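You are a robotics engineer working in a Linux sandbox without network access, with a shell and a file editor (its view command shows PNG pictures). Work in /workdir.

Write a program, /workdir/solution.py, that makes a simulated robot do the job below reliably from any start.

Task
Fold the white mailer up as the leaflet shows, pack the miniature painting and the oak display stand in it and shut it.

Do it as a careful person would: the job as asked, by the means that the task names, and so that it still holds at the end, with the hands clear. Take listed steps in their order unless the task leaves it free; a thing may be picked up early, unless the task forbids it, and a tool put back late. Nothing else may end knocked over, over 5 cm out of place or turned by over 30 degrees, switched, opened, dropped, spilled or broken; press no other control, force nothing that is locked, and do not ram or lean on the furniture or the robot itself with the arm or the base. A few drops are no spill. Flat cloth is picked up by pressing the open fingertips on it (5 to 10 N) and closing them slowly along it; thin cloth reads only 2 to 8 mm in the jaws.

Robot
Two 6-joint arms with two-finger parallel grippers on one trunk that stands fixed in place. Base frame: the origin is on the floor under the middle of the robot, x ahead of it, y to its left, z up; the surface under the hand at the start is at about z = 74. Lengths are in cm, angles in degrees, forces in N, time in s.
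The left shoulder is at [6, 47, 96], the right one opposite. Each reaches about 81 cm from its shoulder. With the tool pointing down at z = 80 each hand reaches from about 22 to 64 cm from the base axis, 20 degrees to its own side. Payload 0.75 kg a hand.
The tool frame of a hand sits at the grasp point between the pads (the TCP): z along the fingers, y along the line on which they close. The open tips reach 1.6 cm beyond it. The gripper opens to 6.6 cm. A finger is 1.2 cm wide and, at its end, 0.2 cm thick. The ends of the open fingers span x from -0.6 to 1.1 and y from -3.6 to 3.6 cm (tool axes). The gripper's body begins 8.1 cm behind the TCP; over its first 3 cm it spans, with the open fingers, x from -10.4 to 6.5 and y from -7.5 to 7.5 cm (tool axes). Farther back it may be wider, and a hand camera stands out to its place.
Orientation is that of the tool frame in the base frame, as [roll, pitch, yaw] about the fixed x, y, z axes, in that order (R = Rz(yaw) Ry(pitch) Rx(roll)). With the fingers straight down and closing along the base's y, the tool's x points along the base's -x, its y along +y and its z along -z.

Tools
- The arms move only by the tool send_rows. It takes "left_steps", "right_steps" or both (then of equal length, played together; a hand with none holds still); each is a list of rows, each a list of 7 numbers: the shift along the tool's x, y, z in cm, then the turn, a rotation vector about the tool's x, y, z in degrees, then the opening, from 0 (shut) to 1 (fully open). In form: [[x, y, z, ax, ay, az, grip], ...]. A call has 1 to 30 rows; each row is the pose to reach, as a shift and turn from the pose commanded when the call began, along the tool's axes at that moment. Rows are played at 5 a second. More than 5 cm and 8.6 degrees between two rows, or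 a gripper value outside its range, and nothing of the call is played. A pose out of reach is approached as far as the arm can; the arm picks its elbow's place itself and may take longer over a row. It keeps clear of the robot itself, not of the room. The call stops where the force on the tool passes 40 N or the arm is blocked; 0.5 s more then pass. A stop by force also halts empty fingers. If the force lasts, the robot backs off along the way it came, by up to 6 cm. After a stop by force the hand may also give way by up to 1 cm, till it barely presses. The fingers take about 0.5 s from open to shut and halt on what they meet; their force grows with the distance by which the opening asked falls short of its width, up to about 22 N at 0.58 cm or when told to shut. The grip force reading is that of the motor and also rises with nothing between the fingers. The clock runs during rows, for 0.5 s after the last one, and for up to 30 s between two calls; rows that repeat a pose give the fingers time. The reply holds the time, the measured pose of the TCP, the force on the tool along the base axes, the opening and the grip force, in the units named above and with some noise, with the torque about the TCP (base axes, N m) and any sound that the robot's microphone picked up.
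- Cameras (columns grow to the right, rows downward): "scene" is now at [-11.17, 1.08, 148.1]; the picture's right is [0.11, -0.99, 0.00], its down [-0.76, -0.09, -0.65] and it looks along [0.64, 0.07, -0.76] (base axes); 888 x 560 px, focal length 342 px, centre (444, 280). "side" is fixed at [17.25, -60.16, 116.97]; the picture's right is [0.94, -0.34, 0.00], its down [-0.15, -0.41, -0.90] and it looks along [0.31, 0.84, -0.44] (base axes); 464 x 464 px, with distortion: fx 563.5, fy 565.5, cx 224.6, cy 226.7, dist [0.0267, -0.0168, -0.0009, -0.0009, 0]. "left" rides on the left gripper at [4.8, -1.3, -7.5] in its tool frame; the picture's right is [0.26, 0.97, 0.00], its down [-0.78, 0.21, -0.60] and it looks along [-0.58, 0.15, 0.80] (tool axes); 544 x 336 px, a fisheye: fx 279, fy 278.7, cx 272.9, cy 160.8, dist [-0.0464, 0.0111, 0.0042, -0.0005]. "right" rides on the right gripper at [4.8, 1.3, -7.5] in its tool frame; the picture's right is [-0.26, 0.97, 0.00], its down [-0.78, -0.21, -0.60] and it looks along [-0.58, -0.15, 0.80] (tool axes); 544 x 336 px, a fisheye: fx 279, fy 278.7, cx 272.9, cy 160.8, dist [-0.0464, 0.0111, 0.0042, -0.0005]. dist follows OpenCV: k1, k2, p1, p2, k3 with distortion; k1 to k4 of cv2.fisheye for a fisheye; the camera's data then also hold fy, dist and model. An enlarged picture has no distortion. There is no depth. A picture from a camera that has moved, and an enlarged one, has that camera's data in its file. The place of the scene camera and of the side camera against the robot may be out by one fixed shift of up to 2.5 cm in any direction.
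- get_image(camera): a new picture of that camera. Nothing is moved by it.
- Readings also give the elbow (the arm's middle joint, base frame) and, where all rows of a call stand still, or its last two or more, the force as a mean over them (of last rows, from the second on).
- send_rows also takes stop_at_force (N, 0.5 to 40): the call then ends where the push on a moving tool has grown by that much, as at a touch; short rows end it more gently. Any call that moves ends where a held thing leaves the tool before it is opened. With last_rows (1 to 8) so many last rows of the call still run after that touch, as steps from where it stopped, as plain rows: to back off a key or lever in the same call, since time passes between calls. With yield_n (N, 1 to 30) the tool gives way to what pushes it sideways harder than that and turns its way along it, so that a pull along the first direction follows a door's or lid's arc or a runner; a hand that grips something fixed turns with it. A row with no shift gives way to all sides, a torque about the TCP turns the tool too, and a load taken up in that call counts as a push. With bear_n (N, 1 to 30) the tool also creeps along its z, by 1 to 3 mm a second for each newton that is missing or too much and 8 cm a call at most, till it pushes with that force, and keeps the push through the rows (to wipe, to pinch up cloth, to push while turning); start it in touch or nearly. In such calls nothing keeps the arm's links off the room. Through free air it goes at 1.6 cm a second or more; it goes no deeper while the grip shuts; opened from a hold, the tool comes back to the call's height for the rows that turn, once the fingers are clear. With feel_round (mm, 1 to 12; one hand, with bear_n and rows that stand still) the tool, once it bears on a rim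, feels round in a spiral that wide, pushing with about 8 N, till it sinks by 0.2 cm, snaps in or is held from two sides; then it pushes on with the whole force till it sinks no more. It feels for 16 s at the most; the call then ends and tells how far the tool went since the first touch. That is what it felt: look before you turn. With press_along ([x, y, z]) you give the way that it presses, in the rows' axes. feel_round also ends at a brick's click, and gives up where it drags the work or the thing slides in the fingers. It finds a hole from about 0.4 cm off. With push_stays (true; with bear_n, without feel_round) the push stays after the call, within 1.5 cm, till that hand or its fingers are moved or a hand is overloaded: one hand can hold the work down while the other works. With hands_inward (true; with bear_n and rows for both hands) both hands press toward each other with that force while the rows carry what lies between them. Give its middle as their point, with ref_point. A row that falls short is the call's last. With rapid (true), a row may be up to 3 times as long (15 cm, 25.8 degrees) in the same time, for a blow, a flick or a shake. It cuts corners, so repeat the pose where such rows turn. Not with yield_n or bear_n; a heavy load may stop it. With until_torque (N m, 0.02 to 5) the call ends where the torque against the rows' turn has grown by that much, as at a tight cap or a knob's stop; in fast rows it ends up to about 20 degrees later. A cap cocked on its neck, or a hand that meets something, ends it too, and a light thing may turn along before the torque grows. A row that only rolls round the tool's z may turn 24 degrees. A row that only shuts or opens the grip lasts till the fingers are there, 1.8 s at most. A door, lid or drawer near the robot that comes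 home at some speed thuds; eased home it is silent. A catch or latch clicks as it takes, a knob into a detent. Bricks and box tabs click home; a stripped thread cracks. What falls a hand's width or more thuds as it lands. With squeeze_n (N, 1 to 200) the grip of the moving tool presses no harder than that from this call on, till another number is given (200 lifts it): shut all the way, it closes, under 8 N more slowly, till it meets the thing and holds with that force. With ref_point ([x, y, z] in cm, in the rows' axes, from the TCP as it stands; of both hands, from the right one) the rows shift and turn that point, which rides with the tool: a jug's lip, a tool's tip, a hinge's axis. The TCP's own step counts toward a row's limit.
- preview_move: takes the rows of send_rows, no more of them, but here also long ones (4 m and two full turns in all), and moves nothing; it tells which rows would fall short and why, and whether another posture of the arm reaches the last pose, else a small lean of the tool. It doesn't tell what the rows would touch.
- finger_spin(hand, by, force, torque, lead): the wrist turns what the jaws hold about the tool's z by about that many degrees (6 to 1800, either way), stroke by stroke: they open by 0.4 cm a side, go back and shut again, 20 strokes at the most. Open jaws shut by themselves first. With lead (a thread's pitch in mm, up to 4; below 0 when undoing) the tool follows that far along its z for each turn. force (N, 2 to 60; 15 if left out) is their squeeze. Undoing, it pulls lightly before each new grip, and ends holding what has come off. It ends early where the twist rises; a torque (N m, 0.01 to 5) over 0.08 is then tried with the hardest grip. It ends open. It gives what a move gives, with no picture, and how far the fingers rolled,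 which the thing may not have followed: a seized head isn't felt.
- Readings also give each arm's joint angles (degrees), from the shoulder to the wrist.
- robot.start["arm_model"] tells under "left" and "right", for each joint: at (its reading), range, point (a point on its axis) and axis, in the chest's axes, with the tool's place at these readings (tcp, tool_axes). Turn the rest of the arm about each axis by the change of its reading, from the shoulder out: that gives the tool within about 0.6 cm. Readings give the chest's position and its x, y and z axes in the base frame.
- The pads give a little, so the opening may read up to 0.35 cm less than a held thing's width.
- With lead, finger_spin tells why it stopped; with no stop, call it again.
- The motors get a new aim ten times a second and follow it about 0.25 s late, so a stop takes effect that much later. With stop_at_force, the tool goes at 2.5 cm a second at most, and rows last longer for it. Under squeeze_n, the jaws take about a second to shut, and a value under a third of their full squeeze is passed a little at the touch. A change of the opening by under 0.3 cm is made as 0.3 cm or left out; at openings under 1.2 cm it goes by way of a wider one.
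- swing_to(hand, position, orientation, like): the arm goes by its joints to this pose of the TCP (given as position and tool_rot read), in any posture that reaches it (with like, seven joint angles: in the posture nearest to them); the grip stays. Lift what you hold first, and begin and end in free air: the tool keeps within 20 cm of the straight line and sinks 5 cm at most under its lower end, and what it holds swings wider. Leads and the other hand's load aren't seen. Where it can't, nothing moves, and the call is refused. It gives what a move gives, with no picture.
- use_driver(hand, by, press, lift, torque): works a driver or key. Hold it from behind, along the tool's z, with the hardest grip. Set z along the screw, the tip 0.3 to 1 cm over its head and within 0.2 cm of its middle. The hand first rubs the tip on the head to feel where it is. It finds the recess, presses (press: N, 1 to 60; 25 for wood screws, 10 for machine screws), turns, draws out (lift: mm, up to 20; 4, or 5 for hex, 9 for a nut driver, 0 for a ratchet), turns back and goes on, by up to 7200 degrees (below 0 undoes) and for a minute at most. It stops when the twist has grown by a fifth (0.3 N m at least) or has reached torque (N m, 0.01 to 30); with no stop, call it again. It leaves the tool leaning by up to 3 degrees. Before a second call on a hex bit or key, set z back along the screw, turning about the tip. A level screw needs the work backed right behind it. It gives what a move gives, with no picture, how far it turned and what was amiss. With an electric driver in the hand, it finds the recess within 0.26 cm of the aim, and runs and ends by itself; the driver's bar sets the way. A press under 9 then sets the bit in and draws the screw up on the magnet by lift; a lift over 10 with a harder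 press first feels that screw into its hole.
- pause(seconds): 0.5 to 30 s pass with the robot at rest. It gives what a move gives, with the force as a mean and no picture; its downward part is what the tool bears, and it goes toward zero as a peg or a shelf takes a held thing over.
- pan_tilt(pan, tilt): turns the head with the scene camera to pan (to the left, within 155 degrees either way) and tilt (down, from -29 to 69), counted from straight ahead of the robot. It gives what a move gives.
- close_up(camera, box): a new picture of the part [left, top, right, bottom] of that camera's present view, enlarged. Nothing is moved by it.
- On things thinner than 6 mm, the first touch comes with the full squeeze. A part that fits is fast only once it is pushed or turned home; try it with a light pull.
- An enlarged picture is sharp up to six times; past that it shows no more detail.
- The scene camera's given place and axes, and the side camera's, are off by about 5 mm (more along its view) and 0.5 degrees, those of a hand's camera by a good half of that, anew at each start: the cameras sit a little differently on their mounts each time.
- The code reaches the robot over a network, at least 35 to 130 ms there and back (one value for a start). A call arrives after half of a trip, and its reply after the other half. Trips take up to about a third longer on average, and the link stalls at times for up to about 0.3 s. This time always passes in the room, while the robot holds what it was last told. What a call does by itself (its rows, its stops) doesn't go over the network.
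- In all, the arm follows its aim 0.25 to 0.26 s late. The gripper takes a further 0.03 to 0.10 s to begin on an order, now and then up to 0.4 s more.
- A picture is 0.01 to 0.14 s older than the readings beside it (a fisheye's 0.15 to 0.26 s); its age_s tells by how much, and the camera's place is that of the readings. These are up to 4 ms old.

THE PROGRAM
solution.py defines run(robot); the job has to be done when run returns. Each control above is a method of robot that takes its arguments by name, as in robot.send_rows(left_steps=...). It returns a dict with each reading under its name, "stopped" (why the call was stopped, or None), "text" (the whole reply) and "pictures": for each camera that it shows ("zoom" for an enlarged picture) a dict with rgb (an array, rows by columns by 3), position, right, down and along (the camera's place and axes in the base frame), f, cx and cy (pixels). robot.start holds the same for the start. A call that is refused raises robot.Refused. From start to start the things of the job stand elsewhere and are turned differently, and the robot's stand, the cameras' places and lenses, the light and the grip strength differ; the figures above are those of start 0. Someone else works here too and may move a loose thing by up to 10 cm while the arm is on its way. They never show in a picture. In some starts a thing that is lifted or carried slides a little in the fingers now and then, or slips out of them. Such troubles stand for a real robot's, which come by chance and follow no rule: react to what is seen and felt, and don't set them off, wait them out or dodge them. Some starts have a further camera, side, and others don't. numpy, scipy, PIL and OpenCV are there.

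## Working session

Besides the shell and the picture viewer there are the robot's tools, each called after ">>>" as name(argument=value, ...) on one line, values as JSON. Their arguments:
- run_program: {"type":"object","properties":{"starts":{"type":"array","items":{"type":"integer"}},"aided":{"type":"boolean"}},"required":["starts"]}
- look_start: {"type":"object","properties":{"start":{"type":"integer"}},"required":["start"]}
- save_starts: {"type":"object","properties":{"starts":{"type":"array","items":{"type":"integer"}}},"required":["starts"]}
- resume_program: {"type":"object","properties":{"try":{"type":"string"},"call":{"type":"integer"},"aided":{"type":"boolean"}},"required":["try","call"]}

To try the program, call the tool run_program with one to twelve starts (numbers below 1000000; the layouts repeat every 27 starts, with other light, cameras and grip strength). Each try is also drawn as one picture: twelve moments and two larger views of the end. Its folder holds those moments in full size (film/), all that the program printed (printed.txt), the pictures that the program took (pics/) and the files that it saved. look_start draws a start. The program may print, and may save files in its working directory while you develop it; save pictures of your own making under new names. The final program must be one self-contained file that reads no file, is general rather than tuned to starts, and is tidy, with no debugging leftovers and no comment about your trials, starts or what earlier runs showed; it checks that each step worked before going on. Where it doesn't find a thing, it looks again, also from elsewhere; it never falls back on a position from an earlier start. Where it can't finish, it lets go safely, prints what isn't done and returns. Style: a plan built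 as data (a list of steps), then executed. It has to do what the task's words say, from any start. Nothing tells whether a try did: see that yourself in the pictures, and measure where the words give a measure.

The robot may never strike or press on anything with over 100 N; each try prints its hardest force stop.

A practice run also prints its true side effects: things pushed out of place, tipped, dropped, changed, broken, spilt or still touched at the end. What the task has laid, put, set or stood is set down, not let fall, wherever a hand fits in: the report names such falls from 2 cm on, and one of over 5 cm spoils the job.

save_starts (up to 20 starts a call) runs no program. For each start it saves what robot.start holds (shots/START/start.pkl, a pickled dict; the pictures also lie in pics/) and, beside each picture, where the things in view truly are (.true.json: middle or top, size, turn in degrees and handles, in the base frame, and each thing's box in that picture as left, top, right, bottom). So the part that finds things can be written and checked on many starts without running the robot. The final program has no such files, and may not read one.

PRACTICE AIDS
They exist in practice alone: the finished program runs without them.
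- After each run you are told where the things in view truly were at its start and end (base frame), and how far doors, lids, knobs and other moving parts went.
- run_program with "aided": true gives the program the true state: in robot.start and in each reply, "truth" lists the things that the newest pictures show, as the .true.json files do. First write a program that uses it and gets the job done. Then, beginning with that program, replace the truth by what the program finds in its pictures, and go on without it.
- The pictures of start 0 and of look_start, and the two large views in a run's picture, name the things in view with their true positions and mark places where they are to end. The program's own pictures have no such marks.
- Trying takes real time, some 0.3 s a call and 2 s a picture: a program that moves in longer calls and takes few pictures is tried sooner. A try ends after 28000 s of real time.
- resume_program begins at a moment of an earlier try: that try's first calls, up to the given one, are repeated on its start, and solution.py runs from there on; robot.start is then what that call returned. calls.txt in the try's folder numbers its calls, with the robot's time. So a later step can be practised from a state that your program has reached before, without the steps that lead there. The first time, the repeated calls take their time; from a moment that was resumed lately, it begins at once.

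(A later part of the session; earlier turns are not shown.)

```bash
cd /workdir && cat dev/core.py
```

```text
"""Folds the white mailer as its leaflet shows, packs the painting and the stand, and shuts the lid.

Card springs back, so each crease is bent past its goal and held there for a while. The mailer is tracked as a model of hinged
panels whose edges are laid on the pictures; the same fits tell the errors of the cameras and of the arms' joints.
The mailer's frame has its origin on the table under the middle of its floor, X to the right and Y toward the lid.
"""
import re
import warnings
from dataclasses import dataclass, field, replace
from functools import cached_property
from itertools import product
from typing import Callable

import cv2
import numpy as np
from scipy.spatial.transform import Rotation as Rot

warnings.filterwarnings('ignore', message='Gimbal lock')
HANDS = ('left', 'right')
SIDE = {'left': -1, 'right': 1}
OTHER = {'left': 'right', 'right': 'left'}
TABLE = 74.0
X, Y, UP = np.eye(3)
PLACE = ('x', 'y', 'yaw')
CAMERA = ('cam x', 'cam y', 'cam z', 'cam rx', 'cam ry', 'cam rz')


class Failed(Exception):
    """A move or a look that did not work out."""


# ---------------------------------------------------------------- geometry
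def sind(a):
    return np.sin(np.radians(a))


def cosd(a):
    return np.cos(np.radians(a))


def unit(v):
    return np.array(v, float)/np.linalg.norm(v)


def rot(axis, deg):
    c, s = cosd(deg), sind(deg)
    return np.array({'x': [[1, 0, 0], [0, c, -s], [0, s, c]], 'y': [[c, 0, s], [0, 1, 0], [-s, 0, c]], 'z': [[c, -s, 0], [s, c, 0], [0, 0, 1]]}[axis])


def rotvec(R):
    return np.degrees(Rot.from_matrix(R).as_rotvec())


def turn(v):
    return Rot.from_rotvec(np.radians(v)).as_matrix()


def blend(A, B, f):
    return A@turn(f*rotvec(A.T@B))


def frame(z, x):
    """Tool axes with the fingers along z and the tool's x as near to x as can be."""
    z = unit(z)
    x = unit(np.array(x, float)-z*(np.array(x, float)@z))
    return np.column_stack([x, np.cross(z, x), z])


def pose(s, outward, backward, spin):
    """Tool axes, in the mailer's frame, for a hand that leans to side s and to the lid; spin turns the tool's x from that side to the lid."""
    z = unit([-s*np.tan(np.radians(outward)), -np.tan(np.radians(backward)), -1])
    return turn(np.degrees(np.arccos(-z[2]))*unit(np.cross(-UP, z)+1e-9))@frame(-UP, [s*cosd(spin), sind(spin), 0])


# ---------------------------------------------------------------- the arms
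SHOULDER = {'left': np.array([6., 47, 96]), 'right': np.array([6., -47, 96])}
UPPER, FORE, HAND, CRANK = 30.594, 30.0, 19.97, 11.31
LOW, HIGH = np.array([-175, -104, 13, -174, -104, -174.]), np.array([175, 69.7, 177, 174, 125, 174.])
LAG = np.array([0.17, 1.0, 0.45, 0.2, 0.27, 0.25])            # degrees that friction holds each joint back
SAG = np.array([0, 0.025, 0.015, 0.09, 0.07, 0])              # degrees per cm of the hand's lever
STIFF = np.array([250, 300, 780, 100, 400, 30.])              # N cm per degree
TIP = np.array([0.33, 0, 1.62])                               # between the fingers' ends, in the tool frame
BLOCK = np.array([4.47, 0, -9.12])                            # from there to the edge of the hand camera's block
OPEN = 6.6
BODY = np.array([*product((-3.2, 3.2), (-7.5, 7.5), (-7.2, -10.2)), *product((-10.4, 6.5), (-2.5, 2.5), (-9.4, -14)),
                 *product((-3, 3), (-3, 3), (-23,))])         # corners of the hand, in the tool frame
FURNITURE = np.array([[(-99, -99, 0), (17, 99, 83.3)], [(-99, -99, 0), (99, -36, 91)], [(-99, 61, 0), (99, 99, 200)],
                      [(63, -10, 0), (99, 32, 100)], [(-99, -99, 0), (99, 99, TABLE)]])     # own plate, counter, wall, leaflet, table


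def ik(hand, p, R, near=None):
    """Joint angles for a pose of the TCP, or None."""
    s, w = SIDE[hand], p-HAND*R[:, 2]-SHOULDER[hand]
    d = np.linalg.norm(w)
    if d >= UPPER+FORE:
        return None
    swivel, tilt = np.degrees([np.arctan2(w[1], w[0]), np.arctan2(np.hypot(w[0], w[1]), w[2])])
    a, b = (np.degrees(np.arccos((u*u+d*d-v*v)/(2*u*d))) for u, v in ((UPPER, FORE), (FORE, UPPER)))
    M = (rot('z', swivel)@rot('y', tilt+b)).T@R
    wrist = np.degrees([s*np.arctan2(M[1, 2], M[0, 2]), np.arccos(np.clip(M[2, 2], -1, 1)), s*np.arctan2(M[2, 1], -M[2, 0])])
    q = np.array([s*swivel, tilt-a-CRANK, a+b+CRANK, *wrist])
    if near is None:
        return q
    return min(((v-near+180) % 360-180+near for v in (q, flip(q))), key=lambda v: np.abs(v-near).sum())


def flip(q):
    """The same pose with the wrist bent the other way."""
    return (q*[1, 1, 1, 1, -1, 1]+[180, 180, 180, 0, 180, 0]) % 360-180


def within(q):
    return q is not None and bool(np.all(q >= LOW) and np.all(q <= HIGH))


def chain(hand, q):
    """The TCP, the tool's axes, and a point and the axis of every joint."""
    s, shoulder = SIDE[hand], SHOULDER[hand]
    base = rot('z', s*q[0])
    fore = base@rot('y', q[1]+q[2])
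    rolled = fore@rot('z', s*q[3])
    R = rolled@rot('y', q[4])@rot('z', s*q[5])
    elbow = shoulder+UPPER*(base@rot('y', q[1]+CRANK))[:, 2]
    wrist = elbow+FORE*fore[:, 2]
    return (wrist+HAND*R[:, 2], R, np.array([shoulder, shoulder, elbow, wrist, wrist, wrist]),
            np.array([s*UP, base[:, 1], base[:, 1], s*fore[:, 2], rolled[:, 1], s*R[:, 2]]))


@dataclass
class Aim:
    """Where a hand is to be: at is the end of the finger on the tool's side (-1 or 1; 0 for between the two)."""
    at: np.ndarray
    R: np.ndarray
    gap: float = OPEN
    side: int = 0
    push: np.ndarray = field(default_factory=lambda: np.zeros(3))     # the force that it is to bear with
    bite: float = 0.                                                  # how much narrower than gap the jaws are told to go

    def tip(self, side=0):
        return self.at+self.R[:, 1]*(side-self.side)*self.gap/2

    def shifted(self, by, **changes):
        return replace(self, at=self.at+by, **changes)

    def eased(self, **changes):
        return replace(self, push=np.zeros(3), **changes)

    def outline(self):
        """Points on the edges of the finger that is meant, or of both."""
        b = np.arange(0, 5.8, 0.15)
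        return np.concatenate([np.column_stack([x, s*y, -b])@self.R.T+self.tip(s) for s in ([self.side] if self.side else [-1, 1])
                               for x in (-0.52-0.32*b, 0.52+0.19*b) for y in (0.08*b, 0.1+0.45*b)])

    def toward(self, goal, f):
        at, gap, push, bite = (a+f*(b-a) for a, b in ((self.tip(goal.side), goal.at), (self.gap, goal.gap), (self.push, goal.push), (self.bite, goal.bite)))
        return Aim(at, blend(self.R, goal.R, f), gap, goal.side, push, bite)


class Arm:
    """One arm's readings, and what is known of their errors."""

    def __init__(self, rig, name):
        self.rig, self.name = rig, name
        self.offset = np.zeros(6)                                     # from the read to the true joint angles
        self.trail = np.array([-LAG, LAG])                            # what a joint trails by, going up and going down
        self.command, self.aim = (*self.read(), self.gap/OPEN), self.now()

    def reading(self, what):
        return np.array(self.rig.last[f'{self.name}_{what}'], float)

    def read(self):
        return self.reading('position'), Rot.from_euler('xyz', self.reading('tool_rot'), degrees=True).as_matrix()

    @property
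    def gap(self):
        return float(self.reading('finger_gap'))

    @property
    def squeeze(self):
        return float(self.reading('gripper_force'))

    def joints(self):
        raw = np.delete(self.reading('joint angles'), 2)
        q = ik(self.name, *self.read(), raw)
        return raw if q is None or np.abs(q-raw).max() > 1.5 else q

    def now(self):
        p, R = chain(self.name, self.joints()+self.offset)[:2]
        return Aim(p+R@TIP, R, self.gap)

    def miss(self, aim):
        return aim.at-self.now().tip(aim.side)

    def solve(self, aim, near=None):
        q = ik(self.name, aim.tip()-aim.R@TIP, aim.R, near)
        return None if q is None else q-self.offset

    def reach(self, aim, near=None):
        q = self.solve(aim, near)
        if not within(q):
            raise Failed(f'the {self.name} hand cannot reach {aim.at.round(1)}')
        return q

    def cramp(self, *aims):
        """0 for an easy path; more the nearer it comes to the end of a joint's range or to the furniture."""
        q, worst = None, 0
        for aim in aims:
            q = self.solve(aim, q)
            if not within(q):
                return np.inf
            body = (aim.tip()+(BODY-TIP)@aim.R.T)[:, None]
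            clear = np.maximum(FURNITURE[:, 0]-body, body-FURNITURE[:, 1]).max(2).min(0)
            room = np.array([*np.minimum(q-LOW, HIGH-q)/15, (q[2]-CRANK)/50, q[4]/25, *clear/3.5])
            worst = max(worst, np.sum(np.clip(1-room, 0, None)**2))
        return worst

    def row(self, aim, q, way):
        """The pose and grip to command so that the soft joints, going this way, end up at q."""
        _, R, points, axes = chain(self.name, q)
        weight, load = (np.sum(np.cross(at-points, force)*axes, 1) for at, force in ((points[3]+9*R[:, 2]-R[:, 0], -UP), (aim.at, aim.push)))
        trail = SAG*weight+self.trail[0]*(1+way)/2+self.trail[1]*(1-way)/2
        return (*chain(self.name, np.clip(q-trail+load/STIFF, LOW, HIGH))[:2], np.clip((aim.gap-aim.bite)/OPEN, 0, 1))

    def rows(self, aims):
        """The rows for some aims, the joint angles at the last, and the way that each joint goes there."""
        q, rows = self.joints(), []
        for aim in aims:
            last, q = q, self.reach(aim, q)
            way = np.clip((q-last)/0.1, -1, 1)
            rows.append(self.row(aim, q, way))
        return rows, q, way


class Rig:
    """Moves the two arms."""

    def __init__(self, robot):
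        self.robot, self.last, self.clicks, self.order = robot, robot.start, 0, list(HANDS)
        self.arms = {name: Arm(self, name) for name in HANDS}

    def call(self, control, **arguments):
        try:
            reply = getattr(self.robot, control)(**arguments)
        except self.robot.Refused as refusal:
            raise Failed(f'{control} was refused: {refusal}') from None
        if 'left_position' in reply:
            self.last = reply
            self.clicks += reply['text'].count('click')
        return reply

    def wait(self, seconds):
        end = self.last['time']+seconds
        while self.call('pause', seconds=max(end-self.last['time'], 0.5))['stopped'] and self.last['time'] < end:
            self.anchor()

    def swing_joints(self, arm, p, R, like):
        self.call('swing_to', hand=arm.name, position=p.tolist(), orientation=Rot.from_matrix(R).as_euler('xyz', degrees=True).tolist(),
                  like=np.insert(like, 2, 0).tolist())
        arm.command = p, R, arm.command[2]

    def swing(self, hand, aim, flipped=False):
        """Goes to an aim joint by joint; flipped bends the wrist the other way."""
        arm = self.arms[hand]
        q = arm.reach(aim)
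        if flipped:
            q = arm.reach(aim, flip(q))
        self.swing_joints(arm, *arm.row(aim, q, 0)[:2], q)
        arm.aim = arm.aim.eased(at=aim.tip(), R=aim.R, side=0)
        if self.last['stopped']:
            self.halt(self.last['stopped'])

    def anchor(self):
        """A stop, or a high force, puts the measured pose in place of the commanded one: this commands it anew."""
        for _ in range(3):
            stopped = False
            for arm in self.arms.values():
                try:
                    self.swing_joints(arm, *arm.command[:2], arm.joints())
                    stopped = stopped or self.last['stopped']
                except Failed:
                    arm.command = (*arm.read(), arm.command[2])
            if not stopped:
                return
        for arm in self.arms.values():
            arm.command = (*arm.read(), arm.command[2])

    def halt(self, why):
        for arm in self.arms.values():
            arm.aim = replace(arm.now(), bite=arm.aim.bite)
            arm.command = arm.row(arm.aim, arm.joints(), 0)
        self.anchor()
        raise Failed(why)

    def send(self, rows, **options):
        """Plays each arm's rows, with further ones between any that lie too far apart."""
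        done = {arm: [arm.command] for arm in rows}
        while next(iter(rows.values())):
            if any(np.linalg.norm(r[0][0]-done[arm][-1][0]) > 4.8 or np.linalg.norm(rotvec(done[arm][-1][1].T@r[0][1])) > 8.3
                   for arm, r in rows.items()):
                for arm, r in rows.items():
                    p, R, _ = done[arm][-1]
                    r.insert(0, ((p+r[0][0])/2, blend(R, r[0][1], 0.5), r[0][2]))
            else:
                for arm, r in rows.items():
                    done[arm].append(r.pop(0))
        first, end = 1, len(next(iter(done.values())))
        while first < end:
            last, steps = min(first+30, end), {}
            for arm, r in done.items():
                p0, R0, _ = arm.command
                steps[arm.name+'_steps'] = [[*((p-p0)@R0).tolist(), *rotvec(R0.T@R).tolist(), float(grip)] for p, R, grip in r[first:last]]
            stopped = self.call('send_rows', **steps, **options)['stopped']
            slack = re.search(r'row (\d+).*held thing left', stopped or '')      # card that eases between the fingers counts as such
            if slack:
                last = min(first+int(slack[1]), last)
            elif stopped or 'out of reach' in self.last['text']:
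                self.halt(stopped or 'a pose is out of reach')
            for arm, r in done.items():
                arm.command = r[last-1]
            if slack or any(np.linalg.norm(arm.reading('contact_force')) > 38 for arm in self.arms.values()):
                self.anchor()
            first = last

    def move(self, ways, step=2., spin=5., hold=0, free=False, **options):
        """Takes each hand named in ways through its aims, in step with the other. A free move also shows how the joints trail."""
        self.order.sort(key=lambda hand: hand in ways)
        ways = {self.arms[hand]: way if isinstance(way, list) else [way] for hand, way in ways.items()}
        aims = {arm: [arm.aim] for arm in ways}
        for i in range(max(map(len, ways.values()))):
            legs = {arm: (aims[arm][-1], way[min(i, len(way)-1)]) for arm, way in ways.items()}
            n = int(np.ceil(max(max(np.linalg.norm(b.at-a.tip(b.side))/step, np.linalg.norm(rotvec(a.R.T@b.R))/spin,
                                    np.linalg.norm(b.push-a.push)/10, abs(b.side*(b.gap-a.gap))/0.6, 0.1) for a, b in legs.values())))
            for arm, (a, b) in legs.items():
                aims[arm] += [a.toward(b, (k+1)/n) for k in range(n)]
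        plans, before = {arm: arm.rows(aims[arm][1:]) for arm in ways}, {arm: arm.joints() for arm in ways}
        self.send({arm: rows+rows[-1:]*hold for arm, (rows, _, _) in plans.items()}, **options)
        for arm, (_, q, way) in plans.items():
            arm.aim = aims[arm][-1]
            for j in np.nonzero(free & (np.abs(way) == 1) & (np.abs(arm.joints()-before[arm]) > 0.3))[0]:
                arm.trail[int(way[j] < 0), j] += 0.4*np.clip(arm.joints()[j]-q[j], -0.5, 0.5)

    def travel(self, ways, **options):
        """A move through free air, on which the wrist rolls the way that its range allows."""
        paths = {hand: [] for hand in ways}
        for hand, way in ways.items():
            arm = self.arms[hand]
            start, q = arm.aim, arm.joints()
            for goal in way if isinstance(way, list) else [way]:
                end = arm.reach(goal)
                paths[hand] += [replace(start.toward(goal, f), R=chain(hand, q+f*(end-q)+arm.offset)[1]) for f in (0.25, 0.5, 0.75)]+[goal]
                start, q = goal, end
        self.move(paths, step=4., spin=7.5, free=True, **options)

    def track(self, hand, aims):
        """Goes from aim to aim, and takes the miss at each into account for the next."""
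        miss = np.zeros(3)
        for aim in aims:
            self.move({hand: aim.shifted(miss)}, step=0.6)
            miss += np.clip(0.7*self.arms[hand].miss(aim), -0.3, 0.3)

    def grip(self, hand, aim, squeeze):
        """Closes the jaws, and waits till they stand still."""
        self.move({hand: aim}, squeeze_n=squeeze, hold=3)
        for _ in range(5):
            gap = self.arms[hand].gap
            self.wait(0.5)
            if gap-self.arms[hand].gap < 0.1:
                break

    def firm(self, hand):
        """Pushes on till the hand is where it was aimed."""
        arm = self.arms[hand]
        goal, way = arm.aim, unit(arm.aim.push)
        for _ in range(3):
            if arm.miss(goal)@way > 0.1:
                self.move({hand: arm.aim.shifted(min(arm.miss(goal)@way, 0.6)*way)})
```

```bash
cd /workdir && cat dev/eyes.py
```

```text
# ---------------------------------------------------------------- looking
class Eyes(Rig):
    """Learns the mailer's place and the errors of arms and cameras from every picture and touch, by a Kalman filter.

    Its values are the mailer's x, y and yaw; each arm's six joint offsets and its camera's shift and turn; the scene camera's shift and turn."""
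    PARTS = {'left': slice(3, 15), 'right': slice(15, 27), 'scene': slice(27, 33)}
    MIDDLE = np.array([36, 14, TABLE])

    def __init__(self, robot):
        super().__init__(robot)
        self.state, self.scene = {}, None
        self.mounts = {camera: np.zeros(6) for camera in self.PARTS}
        self.doubt = np.diag(np.square([0, 0, 0]+[0.8, 0.8, 0.8, 2.5, 0.8, 3, 0.08, 0.08, 0.1, 0.35, 0.35, 0.35]*2+[1.3, 1.3, 2, 0.6, 0.6, 0.6]))
        self.random = np.random.default_rng(0)

    @property
    def axes(self):
        return rot('z', self.state['yaw'])

    @property
    def origin(self):
        return np.array([self.state['x'], self.state['y'], TABLE])

    def angle(self, crease):
        return self.state.get(crease, 0.)

    def disturbed(self, moved, turned):
        self.doubt += np.diag(np.square([moved, moved, turned]+([0.03]*6+[0]*6)*2+[0]*6))

    def learn(self, slope, miss, noise):
        gain = self.doubt@slope.T@np.linalg.inv(slope@self.doubt@slope.T+noise)
        change = gain@miss
        self.doubt = self.doubt-gain@slope@self.doubt
        self.state.update({k: self.state[k]+c for k, c in zip(PLACE, change)})
        for camera, part in self.PARTS.items():
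            self.mounts[camera] += change[part][-6:]
        for hand, arm in self.arms.items():
            arm.offset = arm.offset+change[self.PARTS[hand]][:6]

    def touched(self, hand, height):
        """The finger that the hand is aimed by rests on something this high above the table."""
        arm = self.arms[hand]
        now = arm.now()
        finger = replace(now, at=now.tip(arm.aim.side), side=arm.aim.side)
        _, _, points, axes = chain(hand, arm.joints()+arm.offset)
        slope = np.zeros((1, len(self.doubt)))
        slope[0, self.PARTS[hand]][:6] = np.radians(np.cross(axes, finger.at-points))[:, 2]
        self.learn(slope, np.clip([TABLE+height-finger.outline()[:, 2].min()], -0.6, 0.6), 0.07**2)

    def picture(self, camera, at=None, half=33):
        """A hand's picture, taken at rest; or the scene camera's, enlarged about a point."""
        if camera != 'scene':
            self.wait(0.5)
            return self.call('get_image', camera=camera)['pictures'][camera]
        at = self.origin+self.axes@[0, 5, 3] if at is None else at
        (u, v), wide = View(self.scene).pixels(at), half*self.scene['f']/np.linalg.norm(at-self.scene['position'])
        rows, columns = np.shape(self.scene['rgb'])[:2]
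        box = np.clip([u-wide, v-0.63*wide, u+wide, v+0.63*wide], 0, [columns, rows]*2)
        return self.call('close_up', camera='scene', box=[int(k) for k in box])['pictures']['zoom']

    def view(self, camera, picture):
        """The picture as from the camera's true place, and how that place, against the mailer, depends on the filter's values."""
        slope, mount = np.zeros((6, len(self.doubt))), self.mounts[camera]
        if camera == 'scene':
            view = View(picture, self.MIDDLE, mount[:3], turn(mount[3:]))
            slope[:, self.PARTS[camera]] = np.eye(6)
        else:
            arm = self.arms[camera]
            (p0, R0), (p, R, points, axes) = arm.read(), chain(camera, arm.joints()+arm.offset)
            view = View(picture, p0+R0@TIP, p-p0+(R-R0)@TIP+R@mount[:3], R@turn(mount[3:])@R0.T)
            slope[:, self.PARTS[camera]] = np.block([[np.radians(np.cross(axes, view.pivot-points)).T, R, 0*R], [axes.T, 0*R, R]])
        if self.state:
            slope[0, 0] = slope[1, 1] = slope[5, 2] = -1
            slope[:3, 2] = np.radians(np.cross(view.pivot-self.origin, UP))
        return view, slope

    def find_mount(self, hand):
        """Measures where the hand's camera sits, by the fingers in its picture."""
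        view, arm = View(self.picture(hand)), self.arms[hand]
        p, R = arm.read()
        found = fit_fingers(view, p, R, arm.gap)
        if found.hits > 25:
            self.mounts[hand][:3] = [found.state[k] for k in CAMERA[:3]]@R
        else:
            self.doubt[self.PARTS[hand], self.PARTS[hand]][6:9, 6:9] = 0.3**2*np.eye(3)

    def look(self, camera, creases={}, picture=None, least=0.22):
        """Lays the mailer on a picture, and tells if it was there. creases names the angles to be measured, and how far each may be off."""
        view, slope = self.view(camera, picture or self.picture(camera))
        noise = np.diag(np.square([0.02]*3+[0.03]*3 if camera == 'scene' else [0.07]*3+[0.18]*3))
        expected = slope@self.doubt@slope.T+noise
        spread = np.minimum(2*np.sqrt(np.diag(expected)), [1.5]*3+[4]*3)
        shape, fits = mailer_shape(view, self.state), []
        for guess in [np.zeros(6), *self.random.multivariate_normal(np.zeros(6), expected, 20 if spread[3:5].max() > 2 else 2)]:
            reaches = (2, 1.4)*bool(spread[3:5].max() > 2)+(1., 0.5, 0.25, 0.12)
            fits.append(shape.snap({**self.state, **dict(zip(CAMERA, guess))}, {**dict(zip(CAMERA, spread)), **creases}, reaches))
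            if fits[-1].share > 0.55:
                break
        found = max(fits, key=lambda f: f.hits)
        if found.hits < 35 or found.share < least:
            return False
        error = np.array([found.state.pop(k) for k in CAMERA])
        self.state = found.state
        self.learn(slope, error, noise*max(1, 110/found.hits)**2+found.doubt[:6, :6])
        return True

    def confirm(self, hand, creases={}):
        """A last look before a hand touches the mailer."""
        self.disturbed(0.3, 1)
        if not (self.look(hand, creases) or self.look('scene', creases)):
            raise Failed('the mailer is not where it was')

    def measure(self, creases):
        """Finds the mailer near where it was left, with these creases at any angle."""
        picture = self.picture('scene')
        view, before = self.view('scene', picture)[0], self.state
        still = [n for n in PANELS if not any(n in family(crease) for crease in creases)]
        shape = mailer_shape(view, before, still if len(still) > 4 else PANELS)
        guesses = [before, search(view, card_pixels(view), mailer_faces, before, 11, before['yaw']+np.arange(-24, 25, 3.), 0.4)[0]]
        guesses += [{**guess, **{k: guess[k]+self.random.normal(0, off) for k, off in zip(PLACE, (1, 1, 3))}} for guess in guesses*3]
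        state = max((shape.snap(guess, dict(x=1., y=1., yaw=4.), (2, 1.4, 1, 0.5, 0.3)) for guess in guesses), key=lambda fit: fit.hits).state
        for name in creases:
            state.update(sweep(view, state, name))
        self.state = state
        self.disturbed(1, 4)
        loose = {name: 3 for name in ('front', 'back', 'lid') if state.get('front' if name == 'front' else 'back', 0) > 10}
        bends = {n: 6 for name in creases if name.endswith('outer') and state[name] < 80 for n in family(name)}
        if self.look('scene', {**loose, **bends, **dict.fromkeys(creases, 5)}, picture, 0.4):
            return True
        self.state = before
        return False

    def search_mailer(self, camera):
        view = self.view(camera, self.picture(camera, self.MIDDLE+[4, 0, 0], 58))[0]
        image = card_pixels(view)
        state, _ = search(view, image, mailer_faces, {**self.state, 'x': self.MIDDLE[0], 'y': self.MIDDLE[1]}, 25, np.arange(-180, 180, 5.), 0.5)
        self.state, _ = search(view, image, mailer_faces, state, 4, state['yaw']+np.arange(-6, 7, 2))
        self.disturbed(3, 8)

    def spot(self, thing, camera, near=None):
        """Where a thing lies, or None. It is sought by its colour on the whole table, or as what is not table near a state."""
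        view = self.view(camera, self.picture(camera, self.MIDDLE+[4, 0, 0], 58))[0]
        image = solid_pixels(view) if near else thing.pixels(view)
        state, score = search(view, image, thing.faces, near or dict(x=42, y=16), 4 if near else 46, np.arange(0, 180, 10.))
        if score > (0.3 if near else 0.4):
            state, _ = search(view, image, thing.faces, state, 3, state['yaw']+np.arange(-9, 10, 3), 0.15)
            return thing.fit(view, state, dict(x=0.5, y=0.5, yaw=4))
```

```bash
cd /workdir && cat dev/tools.py dev/mk.sh dev/sub.py; ls runs | tail -12
```

```text
import json, glob, os, pickle
for _n in ('core', 'vis', 'eyes'): exec(open(f'/workdir/dev/{_n}.py').read())
np.set_printoptions(precision=2, suppress=True, linewidth=200)
def load(png):
    d = json.load(open(png[:-4]+'.json')); d['rgb'] = cv2.imread(png)[..., ::-1].copy(); return d
def draw(shape, state, scale=1.5, reach=0.12):
    view = shape.view; px, _, _, _, drop, shown = shape.across(state, reach)
    im = cv2.resize(view.rgb[..., ::-1].astype(np.uint8), None, fx=scale, fy=scale, interpolation=cv2.INTER_CUBIC)
    for p, on, vis in zip(px, drop.max(1) > 0.12, shown):
        if vis: cv2.circle(im, tuple(int(v) for v in (p*scale-0.5)*16), 22, (0, 200, 0) if on else (0, 0, 255), -1, cv2.LINE_AA, 4)
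    return im
def grid(ims, cols, w):
    ims = [cv2.resize(i, (w, int(w*ims[0].shape[0]/ims[0].shape[1])), interpolation=cv2.INTER_AREA) for i in ims]
    while len(ims) % cols: ims.append(ims[0]*0)
    cv2.imwrite('/workdir/tmp/a.png', np.vstack([np.hstack(ims[i:i+cols]) for i in range(0, len(ims), cols)]))
def files(run):
    """look number -> picture file"""
    calls = [l.split() for l in open(f'/workdir/runs/{run}/calls.txt') if l[0].isdigit()]
    return [c for c in calls if 'get_image' in ' '.join(c) or 'close_up' in ' '.join(c)]
def shot(run, n, cls=None):
    """(eyes as they were before that look, picture, record)"""
    s = pickle.load(open(f'/workdir/runs/{run}/shots.pkl', 'rb'))[n]
    class R: start = s['last']
    e = (cls or Eyes)(R); own, scene, arms = pickle.loads(s['job']); e.__dict__.update(own)
    for h, d in arms.items(): e.arms[h].__dict__.update({**d, 'aim': Aim(**d['aim'])})
    pic = load(picfile(run, n)); e.picture = lambda *a: pic
    return e, pic, s
def picfile(run, n):
    fs = sorted((f for f in glob.glob(f'/workdir/runs/{run}/pics/*.png') if not os.path.basename(f).startswith('000')), key=lambda f: int(os.path.basename(f).split('_')[0]))
    return fs[n-1]
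#!/bin/sh
# mk.sh final | mk.sh dev ['extra python'] [RUN_START]: builds solution.py; with RUN_START (e.g. 061_start4) embeds its checkpoints
cd /workdir; cat dev/core.py dev/vis.py dev/eyes.py dev/hands.py dev/fold.py dev/plan.py > solution.py
[ "$1" = dev ] && { cat dev/dbg.py >> solution.py; echo "$2" >> solution.py; }
[ -n "$3" ] && python3 - $3 <<'P'
import sys,pickle,base64,zlib
d='/workdir/runs/'+sys.argv[1]; raw=open(d+'/ckpt.pkl','rb').read(); ck=pickle.loads(raw)
open('/workdir/solution.py','a').write(f"\nimport base64, zlib\nSAVED = pickle.loads(zlib.decompress(base64.b64decode({base64.b64encode(zlib.compress(raw))!r})))\n")
calls=[l.split() for l in open(d+'/calls.txt') if l[0].isdigit()]
print(sys.argv[1], '; '.join(f"{v[0]}@{min((c for c in calls if 'pause' in ' '.join(c)),key=lambda c:abs(float(c[1])-t))[0]}" for t,v in list(ck.items())))
P
python3 -m py_compile solution.py
def sub(f, a, b, n=1):
    s = open(f'/workdir/dev/{f}.py').read(); assert s.count(a) == n, (f, a, s.count(a)); open(f'/workdir/dev/{f}.py', 'w').write(s.replace(a, b))
def swap(f, first, last, new):
    s = open(f'/workdir/dev/{f}.py').read(); a = s.index(first); b = s.index(last, a+1); open(f'/workdir/dev/{f}.py', 'w').write(s[:a]+new+s[b:])
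062_start3
062_start5
062_start7
062_start8
063_start1
063_start10
063_start12
063_start2
063_start3
063_start5
063_start8
063_start9
```

```bash
cd /workdir && cat dev/dbg.py; sed -n 1,110p dev/vis.py
```

```text
# ---- debugging aids (never in the final file)
import pickle, builtins, sys, traceback
say = builtins.print
def log(*a):
    with open('log.txt', 'a') as f: say(*a, file=f)
def print(*a): say(*a); log('#', *a)
np.set_printoptions(precision=2, suppress=True, linewidth=200)
def vec(v, n=2): return ','.join(f'{c:.{n}f}' for c in v)
def abbr(name): return ''.join({'left': 'L', 'right': 'R', 'front': 'f', 'back': 'b', 'ear': 'E', 'outer': 'out', 'inner': 'in', 'wing': 'W'}.get(w, w) for w in name.split())
TRUE, SHOWN, ITEMS = {}, {}, {}
def absorb(reply):
    for t in reply.get('truth', []):
        if t['name'] == 'white mailer': TRUE.update(x=t['centre'][0], y=t['centre'][1], yaw=t['yaw'], tilt=t['tilt'])
        elif 'now' in t: TRUE[t['name'][13:].replace('wall top', 'top').replace(' wall', '').replace('lid wing', 'wing').replace(' flap', '')] = t['now']
        elif t['name'] in ('miniature painting', 'oak display stand'): ITEMS[t['name']] = t
def brief():
    out = []
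    if 'x' in TRUE:
        b = np.array([TRUE['x'], TRUE['y'], TRUE['yaw']/5, TRUE['tilt']/3])
        if np.abs(b-SHOWN.get('box', 99)).max() > 0.19: SHOWN['box'] = b; out.append(f"box {TRUE['x']},{TRUE['y']},{TRUE['yaw']:.0f}"+(f" tilt{TRUE['tilt']}" if TRUE['tilt'] else ''))
    out += [f'{abbr(k)}={v:.0f}' for k, v in sorted(TRUE.items()) if k in PANELS and abs(v-SHOWN.get(k, 0)) > 1.5 and not SHOWN.update({k: v})]
    for k, t in ITEMS.items():
        b = np.array([*t['centre'], t['yaw']/10, t['tilt']/10])
        if np.abs(b-SHOWN.get(k, 999)).max() > 0.15: SHOWN[k] = b; out.append(f"{k.split()[-1]} {vec(t['centre'], 1)},{t['yaw']:.0f}"+(f" tilt{t['tilt']}" if t['tilt'] else ''))
    return ' '.join(out)
def wrap(cls, name):
    def deco(f):
        old = getattr(cls, name); setattr(cls, name, lambda self, *a, **k: f(old, self, *a, **k))
    return deco
def caller():
    f = sys._getframe(2); names = []
    while f and len(names) < 2:
        if f.f_code.co_name not in ('<lambda>', '_', 'travel', 'move', '<dictcomp>', 'run', 'carry_out'): names.append(f.f_code.co_name+(f':{f.f_lineno-f.f_code.co_firstlineno}' if not names else ''))
        f = f.f_back
    return '<'.join(names[:1])
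@wrap(Rig, 'call')
def _(old, self, control, **k):
    r = old(self, control, **k); absorb(r)
    notes = [l[:170] for l in r.get('text', '').split('\n') if 'heard' in l or 'stopped in' in l or 'out of reach' in l or 'left the tool' in l]
    if notes or r.get('stopped'): log('  !', control, notes or r['stopped'][:170])
    if r.get('pictures') and control in ('get_image', 'close_up'): self.shots = getattr(self, 'shots', 0)+1
    return r
def hands(job, names):
    out = []
    for h in names:
        a = job.arms[h]; n = a.now(); B, o = (job.axes, job.origin) if job.state else (np.eye(3), np.zeros(3))
        out.append(f"{h[0]} {vec((n.tip(a.aim.side)-o)@B)}{f' o{n.tip(-a.aim.side)[2]-o[2]:.2f}' if a.aim.side else ''} m{vec(a.miss(a.aim)@B, 1)} gap{a.gap} g{a.squeeze:.0f} F{vec(a.reading('contact_force')@B, 0)}")
    return ' | '.join(out)
@wrap(Rig, 'move')
def _(old, self, ways, **k):
    who = caller()
    try: old(self, ways, **k)
    finally: log(f"{self.last['time']:.0f}", who, hands(self, ways), brief())
@wrap(Rig, 'wait')
def _(old, self, seconds):
    old(self, seconds)
    if seconds > 1: log('  wait', brief())
LAST = {}
@wrap(Shape, 'snap')
def _(old, self, *a):
    LAST['fit'] = f = old(self, *a); LAST['best'] = max(f.hits, LAST.get('best', 0))
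    if f.hits == LAST['best']: LAST['top'] = (f.hits, f.share, [f.state.get(k, 0) for k in CAMERA])
    return f
@wrap(Eyes, 'look')
def _(old, self, camera, creases={}, *a):
    LAST['best'] = 0; ok = old(self, camera, creases, *a); hits, share, err = LAST['top']
    log(f"  look#{self.shots} {camera} {'ok' if ok else 'NO'} {hits} {share:.2f} err {vec(err)} at {vec([self.state[k] for k in PLACE])}"
        + (f" off {vec([self.state[k]-TRUE[k] for k in PLACE], 1)}" if 'x' in TRUE else ''),
        *(f"{abbr(k)}={self.state.get(k, 0):.0f}/{TRUE.get(k, np.nan):.0f}" for k in creases))
    return ok
@wrap(Eyes, 'picture')
def _(old, self, camera, *a):
    p = old(self, camera, *a)
    SHOTS[self.shots] = dict(camera=camera, state=dict(self.state), true=dict(TRUE), items=dict(ITEMS), job=snapshot(self), last={k: v for k, v in self.last.items() if k not in ('pictures', 'text', 'truth')})
    return p
@wrap(Eyes, 'touched')
def _(old, self, hand, height):
    a = self.arms[hand]; z = a.now().tip(a.aim.side)[2]; old(self, hand, height); log(f'  touched {hand} {z-TABLE:.2f} -> {a.now().tip(a.aim.side)[2]-TABLE:.2f}')
@wrap(Job, 'slide')
def _(old, self, thing):
    v = old(self, thing); log(f'  slide#{self.shots} {v:.2f}'); return v
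@wrap(Eyes, 'find_mount')
def _(old, self, hand):
    old(self, hand); log('  mount', hand, LAST['fit'].hits, self.mounts[hand][:3])
@wrap(Eyes, 'spot')
def _(old, self, thing, camera, near=None):
    st = old(self, thing, camera, near); t = ITEMS.get(thing.name)
    log(f'  spot#{self.shots} {thing.name.split()[-1]} {camera}', st and f"{vec([st[k] for k in PLACE])} {LAST['fit'].hits} {LAST['fit'].share:.2f}", t and f"true {vec(t['centre'], 1)},{t['yaw']:.0f}")
    return st
SHOTS, CKPT = {}, {}
def snapshot(job):
    return pickle.dumps(({k: v for k, v in job.__dict__.items() if k not in ('robot', 'last', 'arms', 'scene', 'load')},
                         job.scene and {k: v for k, v in job.scene.items() if k != 'rgb'},
                         {h: {k: (v.__dict__ if k == 'aim' else v) for k, v in a.__dict__.items() if k != 'rig'} for h, a in job.arms.items()}))
def restore(job, raw):
    own, scene, arms = pickle.loads(raw); job.__dict__.update(own); job.scene = scene and {**scene, 'rgb': np.zeros((560, 888, 3))}
    for h, d in arms.items(): job.arms[h].__dict__.update({**d, 'aim': Aim(**d['aim'])})
def run(robot):
    job = Job(robot); first = 0; absorb(robot.start)
    if robot.start['time'] > 0.05:
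        t = min(SAVED, key=lambda k: abs(k-robot.start['time'])); first, raw = SAVED[t]; restore(job, raw); job.shots = 0
        CKPT.update({k: v for k, v in SAVED.items() if k <= t}); log('resumed', t, robot.start['time'])
    try:
        for i, step in list(enumerate(PLAN))[first:globals().get('UNTIL')]:
            job.wait(0.5); CKPT[round(job.last['time'], 1)] = (i, snapshot(job)); pickle.dump(CKPT, open('ckpt.pkl', 'wb')); log('==', i, step.what, f"t={job.last['time']:.0f}")
            if not carry_out(job, step):
                print('Not done:', i, step.what); break
        else:
            print('All done.'); job.wait(0.5); CKPT[round(job.last['time'], 1)] = (i+1, snapshot(job))
        if job.state: job.picture('scene', None, 20)
    except Exception:
        print(traceback.format_exc()[-900:])
    finally:
        pickle.dump(SHOTS, open('shots.pkl', 'wb')); pickle.dump(CKPT, open('ckpt.pkl', 'wb'))
        log('end', ' '.join(f'{abbr(k)}={v:.0f}' for k, v in TRUE.items()))

# ---------------------------------------------------------------- the mailer's shape
THICK = 0.3
RANGE = {'front': 96, 'back': 96, 'lid': 94}                  # how far a crease can stand folded, if not 120
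LOCKED = (90, 80, 100)                                        # the outer, top and inner creases of a locked side
BENDS = ((1, 23), (8, 35), (20, 48), (34, 70), (46, 55))      # how the top and inner creases of an open side may stand


def cut_panels():
    """name: (parent, point on the crease, way out from the crease, cut edges), all in the flat blank's frame."""
    def arc(cx, cy, r, a, b, n=5):
        return [(cx+r*cosd(t), cy+r*sind(t)) for t in np.linspace(a, b, n)]
    ear = [(8.97, 5.95), (13.75, 5.95), (14.1, 6.3), (14.1, 9.75), (11.6, 11.2), (8.97, 11.37)]
    inner = [(15.92, 5.4), (21.4, 5.07), (21.4, 4.05), (21.7, 3.95), (21.7, 2.0), (21.4, 1.9)]
    wing = [(8.18, 11.85), (9, 12), (10, 12.45), (11, 13.35), (12, 14.7), (13.1, 16.4), (13.1, 20.1), (8.18, 21.82)]
    tuck = [(7.7, 22.5), *arc(5.6, 25.7, 2.1, 0, 90)]
    panels = {
        'floor': (None, (0, 0), (0, 0), [[(-9.32, -5.65)], [(9.32, -5.65)], [(9.32, 5.65)], [(-9.32, 5.65)]]),
        'front': ('floor', (0, -5.65), (0, -1),
                  [[(8.97, -5.65)], [(8.97, -11.55), *arc(0, -11.55, 1.2, 0, 180), (-8.97, -11.55)], [(-8.97, -5.65)]]),
        'back': ('floor', (0, 5.65), (0, 1), [[(8.97, 5.65)], [(8.97, 11.55)], [(-8.97, 11.55)], [(-8.97, 5.65)]]),
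        'lid': ('back', (0, 11.55), (0, 1), [[(8.18, 11.55)], [(8.18, 22.5)], [(-8.18, 22.5)], [(-8.18, 11.55)]]),
        'tuck': ('lid', (0, 22.5), (0, 1), [tuck+[(-x, y) for x, y in tuck[::-1]]])}
    for side, s in SIDE.items():
        for name, parent, crease, cuts in (
                ('front ear', 'front', 8.99, [[(x, -y) for x, y in ear]]),
                ('back ear', 'back', 8.99, [ear]),
                ('outer', 'floor', 9.32, [[(9.32, 5.8), (15.22, 5.8)], [(15.22, -5.8), (9.32, -5.8)]]),
                ('top', f'{side} outer', 15.22, [[(15.22, 5.4), (15.92, 5.4)], [(15.92, -5.4), (15.22, -5.4)]]),
                ('inner', f'{side} top', 15.92, [inner+[(x, -y) for x, y in inner[::-1]]]),
                ('wing', 'lid', 8.18, [wing])):
            panels[f'{side} {name}'] = (parent, (s*crease, 0), (s, 0), [[(s*x, y) for x, y in cut] for cut in cuts])
    return panels


PANELS = cut_panels()
OUTLINES = {name: np.array([p for cut in cuts for p in cut], float) for name, (_, _, _, cuts) in PANELS.items()}


def rim(name, spacing=0.5):
    """Points along a panel's cut edges, and the way out of the panel at each."""
    x, y = OUTLINES[name].T
    sense = np.sign(np.sum(x*np.roll(y, -1)-y*np.roll(x, -1)))
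    points = []
    for cut in PANELS[name][3]:
        for a, b in zip(np.array(cut[:-1]), np.array(cut[1:])):
            n, d = int(round(np.linalg.norm(b-a)/spacing)), unit(b-a)
            points += [(*(a+(b-a)*(i+0.5)/n), sense*d[1], -sense*d[0]) for i in range(n)]
    return np.array(points).reshape(-1, 4)


def crease_line(name, spacing=0.5):
    """Points along the crease by which a panel hangs on its parent."""
    _, at, way, _ = PANELS[name]
    corners = OUTLINES[name][np.abs((OUTLINES[name]-at)@way) < 0.1]
    return np.linspace(corners.min(0), corners.max(0), int(np.ptp(corners, axis=0).max()/spacing))[1:-1]


RIMS = {name: rim(name) for name in PANELS}
CREASES = {name: crease_line(name) for name in PANELS if PANELS[name][0]}


def family(name):
    """A panel and all that hang on it."""
    return [name]+[n for child in PANELS if PANELS[child][0] == name for n in family(child)]


def placed(state):
    """Axes and origin of every panel, for a state with x, y, yaw and the creases' angles."""
    panels = {'floor': (rot('z', state['yaw']), np.array([state['x'], state['y'], TABLE+THICK/2]))}
    for name, (parent, at, way, _) in PANELS.items():
        if parent:
            (R, p), at, a = panels[parent], np.array([*at, 0.]), state.get(name, 0.)
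            K = np.array([[0, 0, -way[0]], [0, 0, -way[1]], [way[0], way[1], 0]])
            fold = np.eye(3)+sind(a)*K+(1-cosd(a))*K@K
            panels[name] = (R@fold, p+R@(at-fold@at))
    return panels


def over(name, points):
    """Which points, given in a panel's own frame, lie over it."""
    a, b, x, y = OUTLINES[name], np.roll(OUTLINES[name], -1, 0), points[:, :1], points[:, 1:2]
    dx, dy = (b-a).T
    crossing = ((a[:, 1] > y) != (b[:, 1] > y)) & (x < a[:, 0]+(y-a[:, 1])*dx/np.where(dy, dy, 1))
    return crossing.sum(1) % 2 == 1


def hidden(points, eye, panels, dark):
    """Which edge points the eye cannot make out: a panel hides them, or they are not dark and have a white panel behind them."""
    out = np.zeros(len(points), bool)
    for name, (R, p) in panels.items():
        a, b = (eye-p)@R, (points-p)@R
        t = a[2]/(a[2]-b[:, 2]+1e-9)
        out |= over(name, a+t[:, None]*(b-a)) & (t > 0) & ((t < 1) | ~dark) & (np.abs(b[:, 2]) > THICK)
    return out


# ---------------------------------------------------------------- pictures
class View:
    """A picture, with its camera turned about pivot and shifted from the place that is given for it."""

    def __init__(self, picture, pivot=np.zeros(3), shift=np.zeros(3), R=np.eye(3)):
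        self.rgb = np.asarray(picture['rgb'])[..., :3].astype(np.float32)
        self.pivot = pivot+shift
        self.at = self.pivot+R@(np.array(picture['position'], float)-pivot)
        self.axes = R@Rot.from_matrix(np.column_stack([picture[k] for k in ('right', 'down', 'along')])).as_matrix()
        self.f = np.array([picture['f'], picture.get('fy') or picture['f']], float)
        self.centre = np.array([picture['cx'], picture['cy']], float)
        self.fisheye = picture['dist'] if 'fish' in str(picture.get('model')) else None
```

```bash
cd /workdir && cat dev/mock.py; grep -n "^==\|STEP\|Try " runs/063_start1/log.txt | head -60
```

```text
"""mock.py starts [first step [last]]: runs the final build on an ideal arm; prints reach, joint margins and clearances per step."""
import sys, pickle, json, numpy as np
from scipy.spatial import cKDTree
G = {'__name__': 'sol'}; exec(''.join(open(f'/workdir/dev/{n}.py').read() for n in ('core', 'vis', 'eyes', 'hands', 'fold', 'plan')), G); globals().update({k: v for k, v in G.items() if not k.startswith('__')})
def boxpts(x, y, b, d=1.0):
    g = np.stack(np.meshgrid(*[np.linspace(u, v, max(2, int(abs(v-u)/d)+1)) for u, v in (x, y, b)]), -1).reshape(-1, 3); g[:, 2] = 1.62-g[:, 2]; return g
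BODYPTS = {h: dict(rail=boxpts((-3.2, 3.2), (-7.5, 7.5), (8.8, 11.8), 1.5), d405=boxpts((-10.4, -3), (-2.5, 2.5), (11, 15.5), 1.5),
    cam=boxpts((3, 6.5), (-3, .5) if h == 'left' else (-.5, 3), (9, 11), 1.5), wrist=boxpts((-2.8, 2.8), (-2.8, 2.8), (11.8, 24), 2)) for h in HANDS}
class Mock:
    class Refused(Exception): pass
    def __init__(s, st):
        s.start = st; s.t = 0; s.pose = {h: (np.array(st[h+'_position']), Rot.from_euler('xyz', st[h+'_tool_rot'], degrees=True).as_matrix()) for h in HANDS}; s.gap = dict.fromkeys(HANDS, 6.6)
        s.q = {h: np.delete(np.array(st[h+'_joint angles'], float), 2) for h in HANDS}; s.worst = {}; s.job = None; s.on = True
    def reply(s):
        r = dict(time=s.t, stopped=None, text='click', pictures={'scene': {}})
        for h in HANDS:
            r.update({h+'_position': s.pose[h][0], h+'_tool_rot': Rot.from_matrix(s.pose[h][1]).as_euler('xyz', degrees=True), h+'_finger_gap': s.gap[h], h+'_joint angles': np.insert(s.q[h], 2, 0), h+'_contact_force': [0, 0, 0], h+'_gripper_force': 5})
        return r
    def note(s, key, v, what=''):
        if v < s.worst.get(key, (1e9,))[0]:
            f = sys._getframe(); 
            while f.f_code.co_filename != '<string>' or f.f_code.co_name in ('call', 'send', 'move', 'travel', 'swing', 'swing_joints'): f = f.f_back
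            s.worst[key] = (v, f'{what}@{f.f_code.co_name}:{f.f_lineno-f.f_code.co_firstlineno}')
    def check(s):
        pts = {h: {k: v@s.pose[h][1].T+s.pose[h][0] for k, v in BODYPTS[h].items()} for h in HANDS}
        for h in HANDS:
            j = chain(h, s.q[h])[2]; line = np.concatenate([np.linspace(j[1], j[2], 8), np.linspace(j[2], j[3], 10)])
            pts[h]['arm'] = (line[:, None]+3.5*np.array([[1, 0, 0], [-1, 0, 0], [0, 1, 0], [0, -1, 0], [0, 0, 1], [0, 0, -1]])).reshape(-1, 3)[18:]
            q = s.q[h]; m = np.minimum(q-LOW, HIGH-q); s.note(h[0]+' limit', m.min(), f'j{m.argmin()}'); s.note(h[0]+' q4', abs(q[4]))
            s.note(h[0]+' stretch', 60.6-np.linalg.norm(j[3]-SHOULDER[h]))
            for k, P in pts[h].items():
                s.note(h[0]+' table', P[:, 2].min()-74, k)
                s.note(h[0]+' plate', np.hypot(np.maximum(P[:, 0]-17, 0), np.maximum(P[:, 2]-83.3, 0)).min(), k)
                s.note(h[0]+' counter', np.hypot(np.maximum(P[:, 1]+38, 0), np.maximum(P[:, 2]-91, 0)).min(), k)
                s.note(h[0]+' leaflet', np.hypot(np.maximum(62-P[:, 0], 0), np.maximum(np.abs(P[:, 1]-11)-21, 0)).min(), k)
        A, B = (np.concatenate(list(pts[h].values())) for h in HANDS); s.note('hands', cKDTree(A).query(B)[0].min())
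    def send_rows(s, left_steps=None, right_steps=None, **o):
        st = {h: (r, *s.pose[h]) for h, r in (('left', left_steps), ('right', right_steps)) if r}
        n = len(next(iter(st.values()))[0])
        for i in range(n):
            for h, (r, p, R) in st.items():
                s.pose[h] = (p+R@r[i][:3], R@turn(r[i][3:6])); s.q[h] = ik(h, *s.pose[h], s.q[h]); s.gap[h] = NOTED[h][-1].gap
            if s.on and (i % 2 or i == n-1): s.check()
        s.t += n*0.2+0.5; return s.reply()
    def swing_to(s, hand, position, orientation, like):
        q0, q1 = s.q[hand], ik(hand, np.array(position), Rot.from_euler('xyz', orientation, degrees=True).as_matrix(), np.delete(np.array(like), 2))
        for f in np.linspace(0.1, 1, 10):
            s.q[hand] = q0+f*(q1-q0); s.pose[hand] = chain(hand, s.q[hand])[:2]
            if s.on: s.check()
        s.t += 2; return s.reply()
    def get_image(s, camera): return s.reply()
    def pan_tilt(s, **k): return s.reply()
    def pause(s, seconds): s.t += seconds; return s.reply()
G['SAG'][:] = 0; G['LAG'][:] = 0; G['STIFF'][:] = 1e9
NOTED = {}; _rows = Arm.rows
def rows(self, aims): NOTED[self.name] = aims; return _rows(self, aims)
Arm.rows = rows
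for k in ('look', 'measure', 'find_mount', 'touched', 'picture', 'confirm'): setattr(Job, k, lambda *a, **k: True)
Job.slide = lambda *a: 0
_br = Job.brace
def brace(j, h):
    j.state.update(front=90, back=90); _br(j, h)
Job.brace = brace
def search_mailer(j, camera): j.state = dict(WORLD['white mailer'])
def spot(j, thing, camera, near=None): return dict(WORLD[thing.name])
_let = Job.let_go
def let_go(j, gap):
    a = j.arms[j.load.hand].aim; WORLD[j.load.name] = dict(x=a.at[0], y=a.at[1], yaw=np.degrees(np.arctan2(-a.R[0, 1], a.R[1, 1]))); _let(j, gap)
Job.search_mailer, Job.spot, Job.let_go = search_mailer, spot, let_go
LIM = {'limit': 6, 'q4': 12, 'stretch': 2.5, 'table': 1.2, 'plate': 2.5, 'counter': 2, 'leaflet': 2, 'hands': 2.5}
first, last = (int(sys.argv[2]) if len(sys.argv) > 2 else 0), (int(sys.argv[3]) if len(sys.argv) > 3 else 99)
for n in (sys.argv[1].split(',') if sys.argv[1] != 'all' else [k for k in range(27) if k != 14]):
    st = pickle.load(open(f'/workdir/shots/{n}/start.pkl', 'rb')); truth = json.load(open(f'/workdir/shots/{n}/pics/000_scene.true.json'))
    if isinstance(truth, dict): truth = next(v for v in truth.values() if isinstance(v, list))
    WORLD = {t['name']: dict(x=t['centre'][0], y=t['centre'][1], yaw=t['yaw']) for t in truth if 'centre' in t and 'yaw' in t}
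    if not all(k in WORLD for k in ('white mailer', 'miniature painting', 'oak display stand')): print(n, 'hidden'); continue
    m = Mock(st); j = m.job = Job(m)
    for i, step in enumerate(PLAN[:last+1]):
        m.on = i >= first; m.worst = {}; ok = carry_out(j, step)
        notes = '; '.join(f'{k} {v:.1f} {w}' for k, (v, w) in m.worst.items() if v < LIM[k.split()[-1]])
        if notes or not ok: print(f'start {n} step {i} t={m.t:.0f}:', notes)
        if not ok: break
    print(f'start {n} total {m.t:.0f}') if last == 99 else None
1:== 0 find the mailer t=1
24:== 1 move the stand clear of the folding t=54
42:== 2 move the painting clear of the folding t=84
60:== 3 lift the left side off the table t=109
89:== 4 lift the right side off the table t=160
105:== 5 lift the left wing off the table t=191
134:== 6 raise the front wall t=236
162:== 7 fold the front wall up t=304
174:== 8 raise the back wall t=350
199:== 9 fold the back wall up t=410
231:== 10 fold the right ears in t=487
253:== 11 fold the left ears in t=568
275:== 12 fold and lock the left side t=650
315:# Try 1 to fold and lock the left side: stopped in row 22 (left hand): the force on the tool passed its limit at 40 N (the readings are from after the stop); the commanded pose is now the measured one
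351:# Try 2 to fold and lock the left side: a pose is out of reach
366:# Try 3 to fold and lock the left side: the mailer is not where it was
387:# Try 4 to fold and lock the left side: the mailer is not where it was
```

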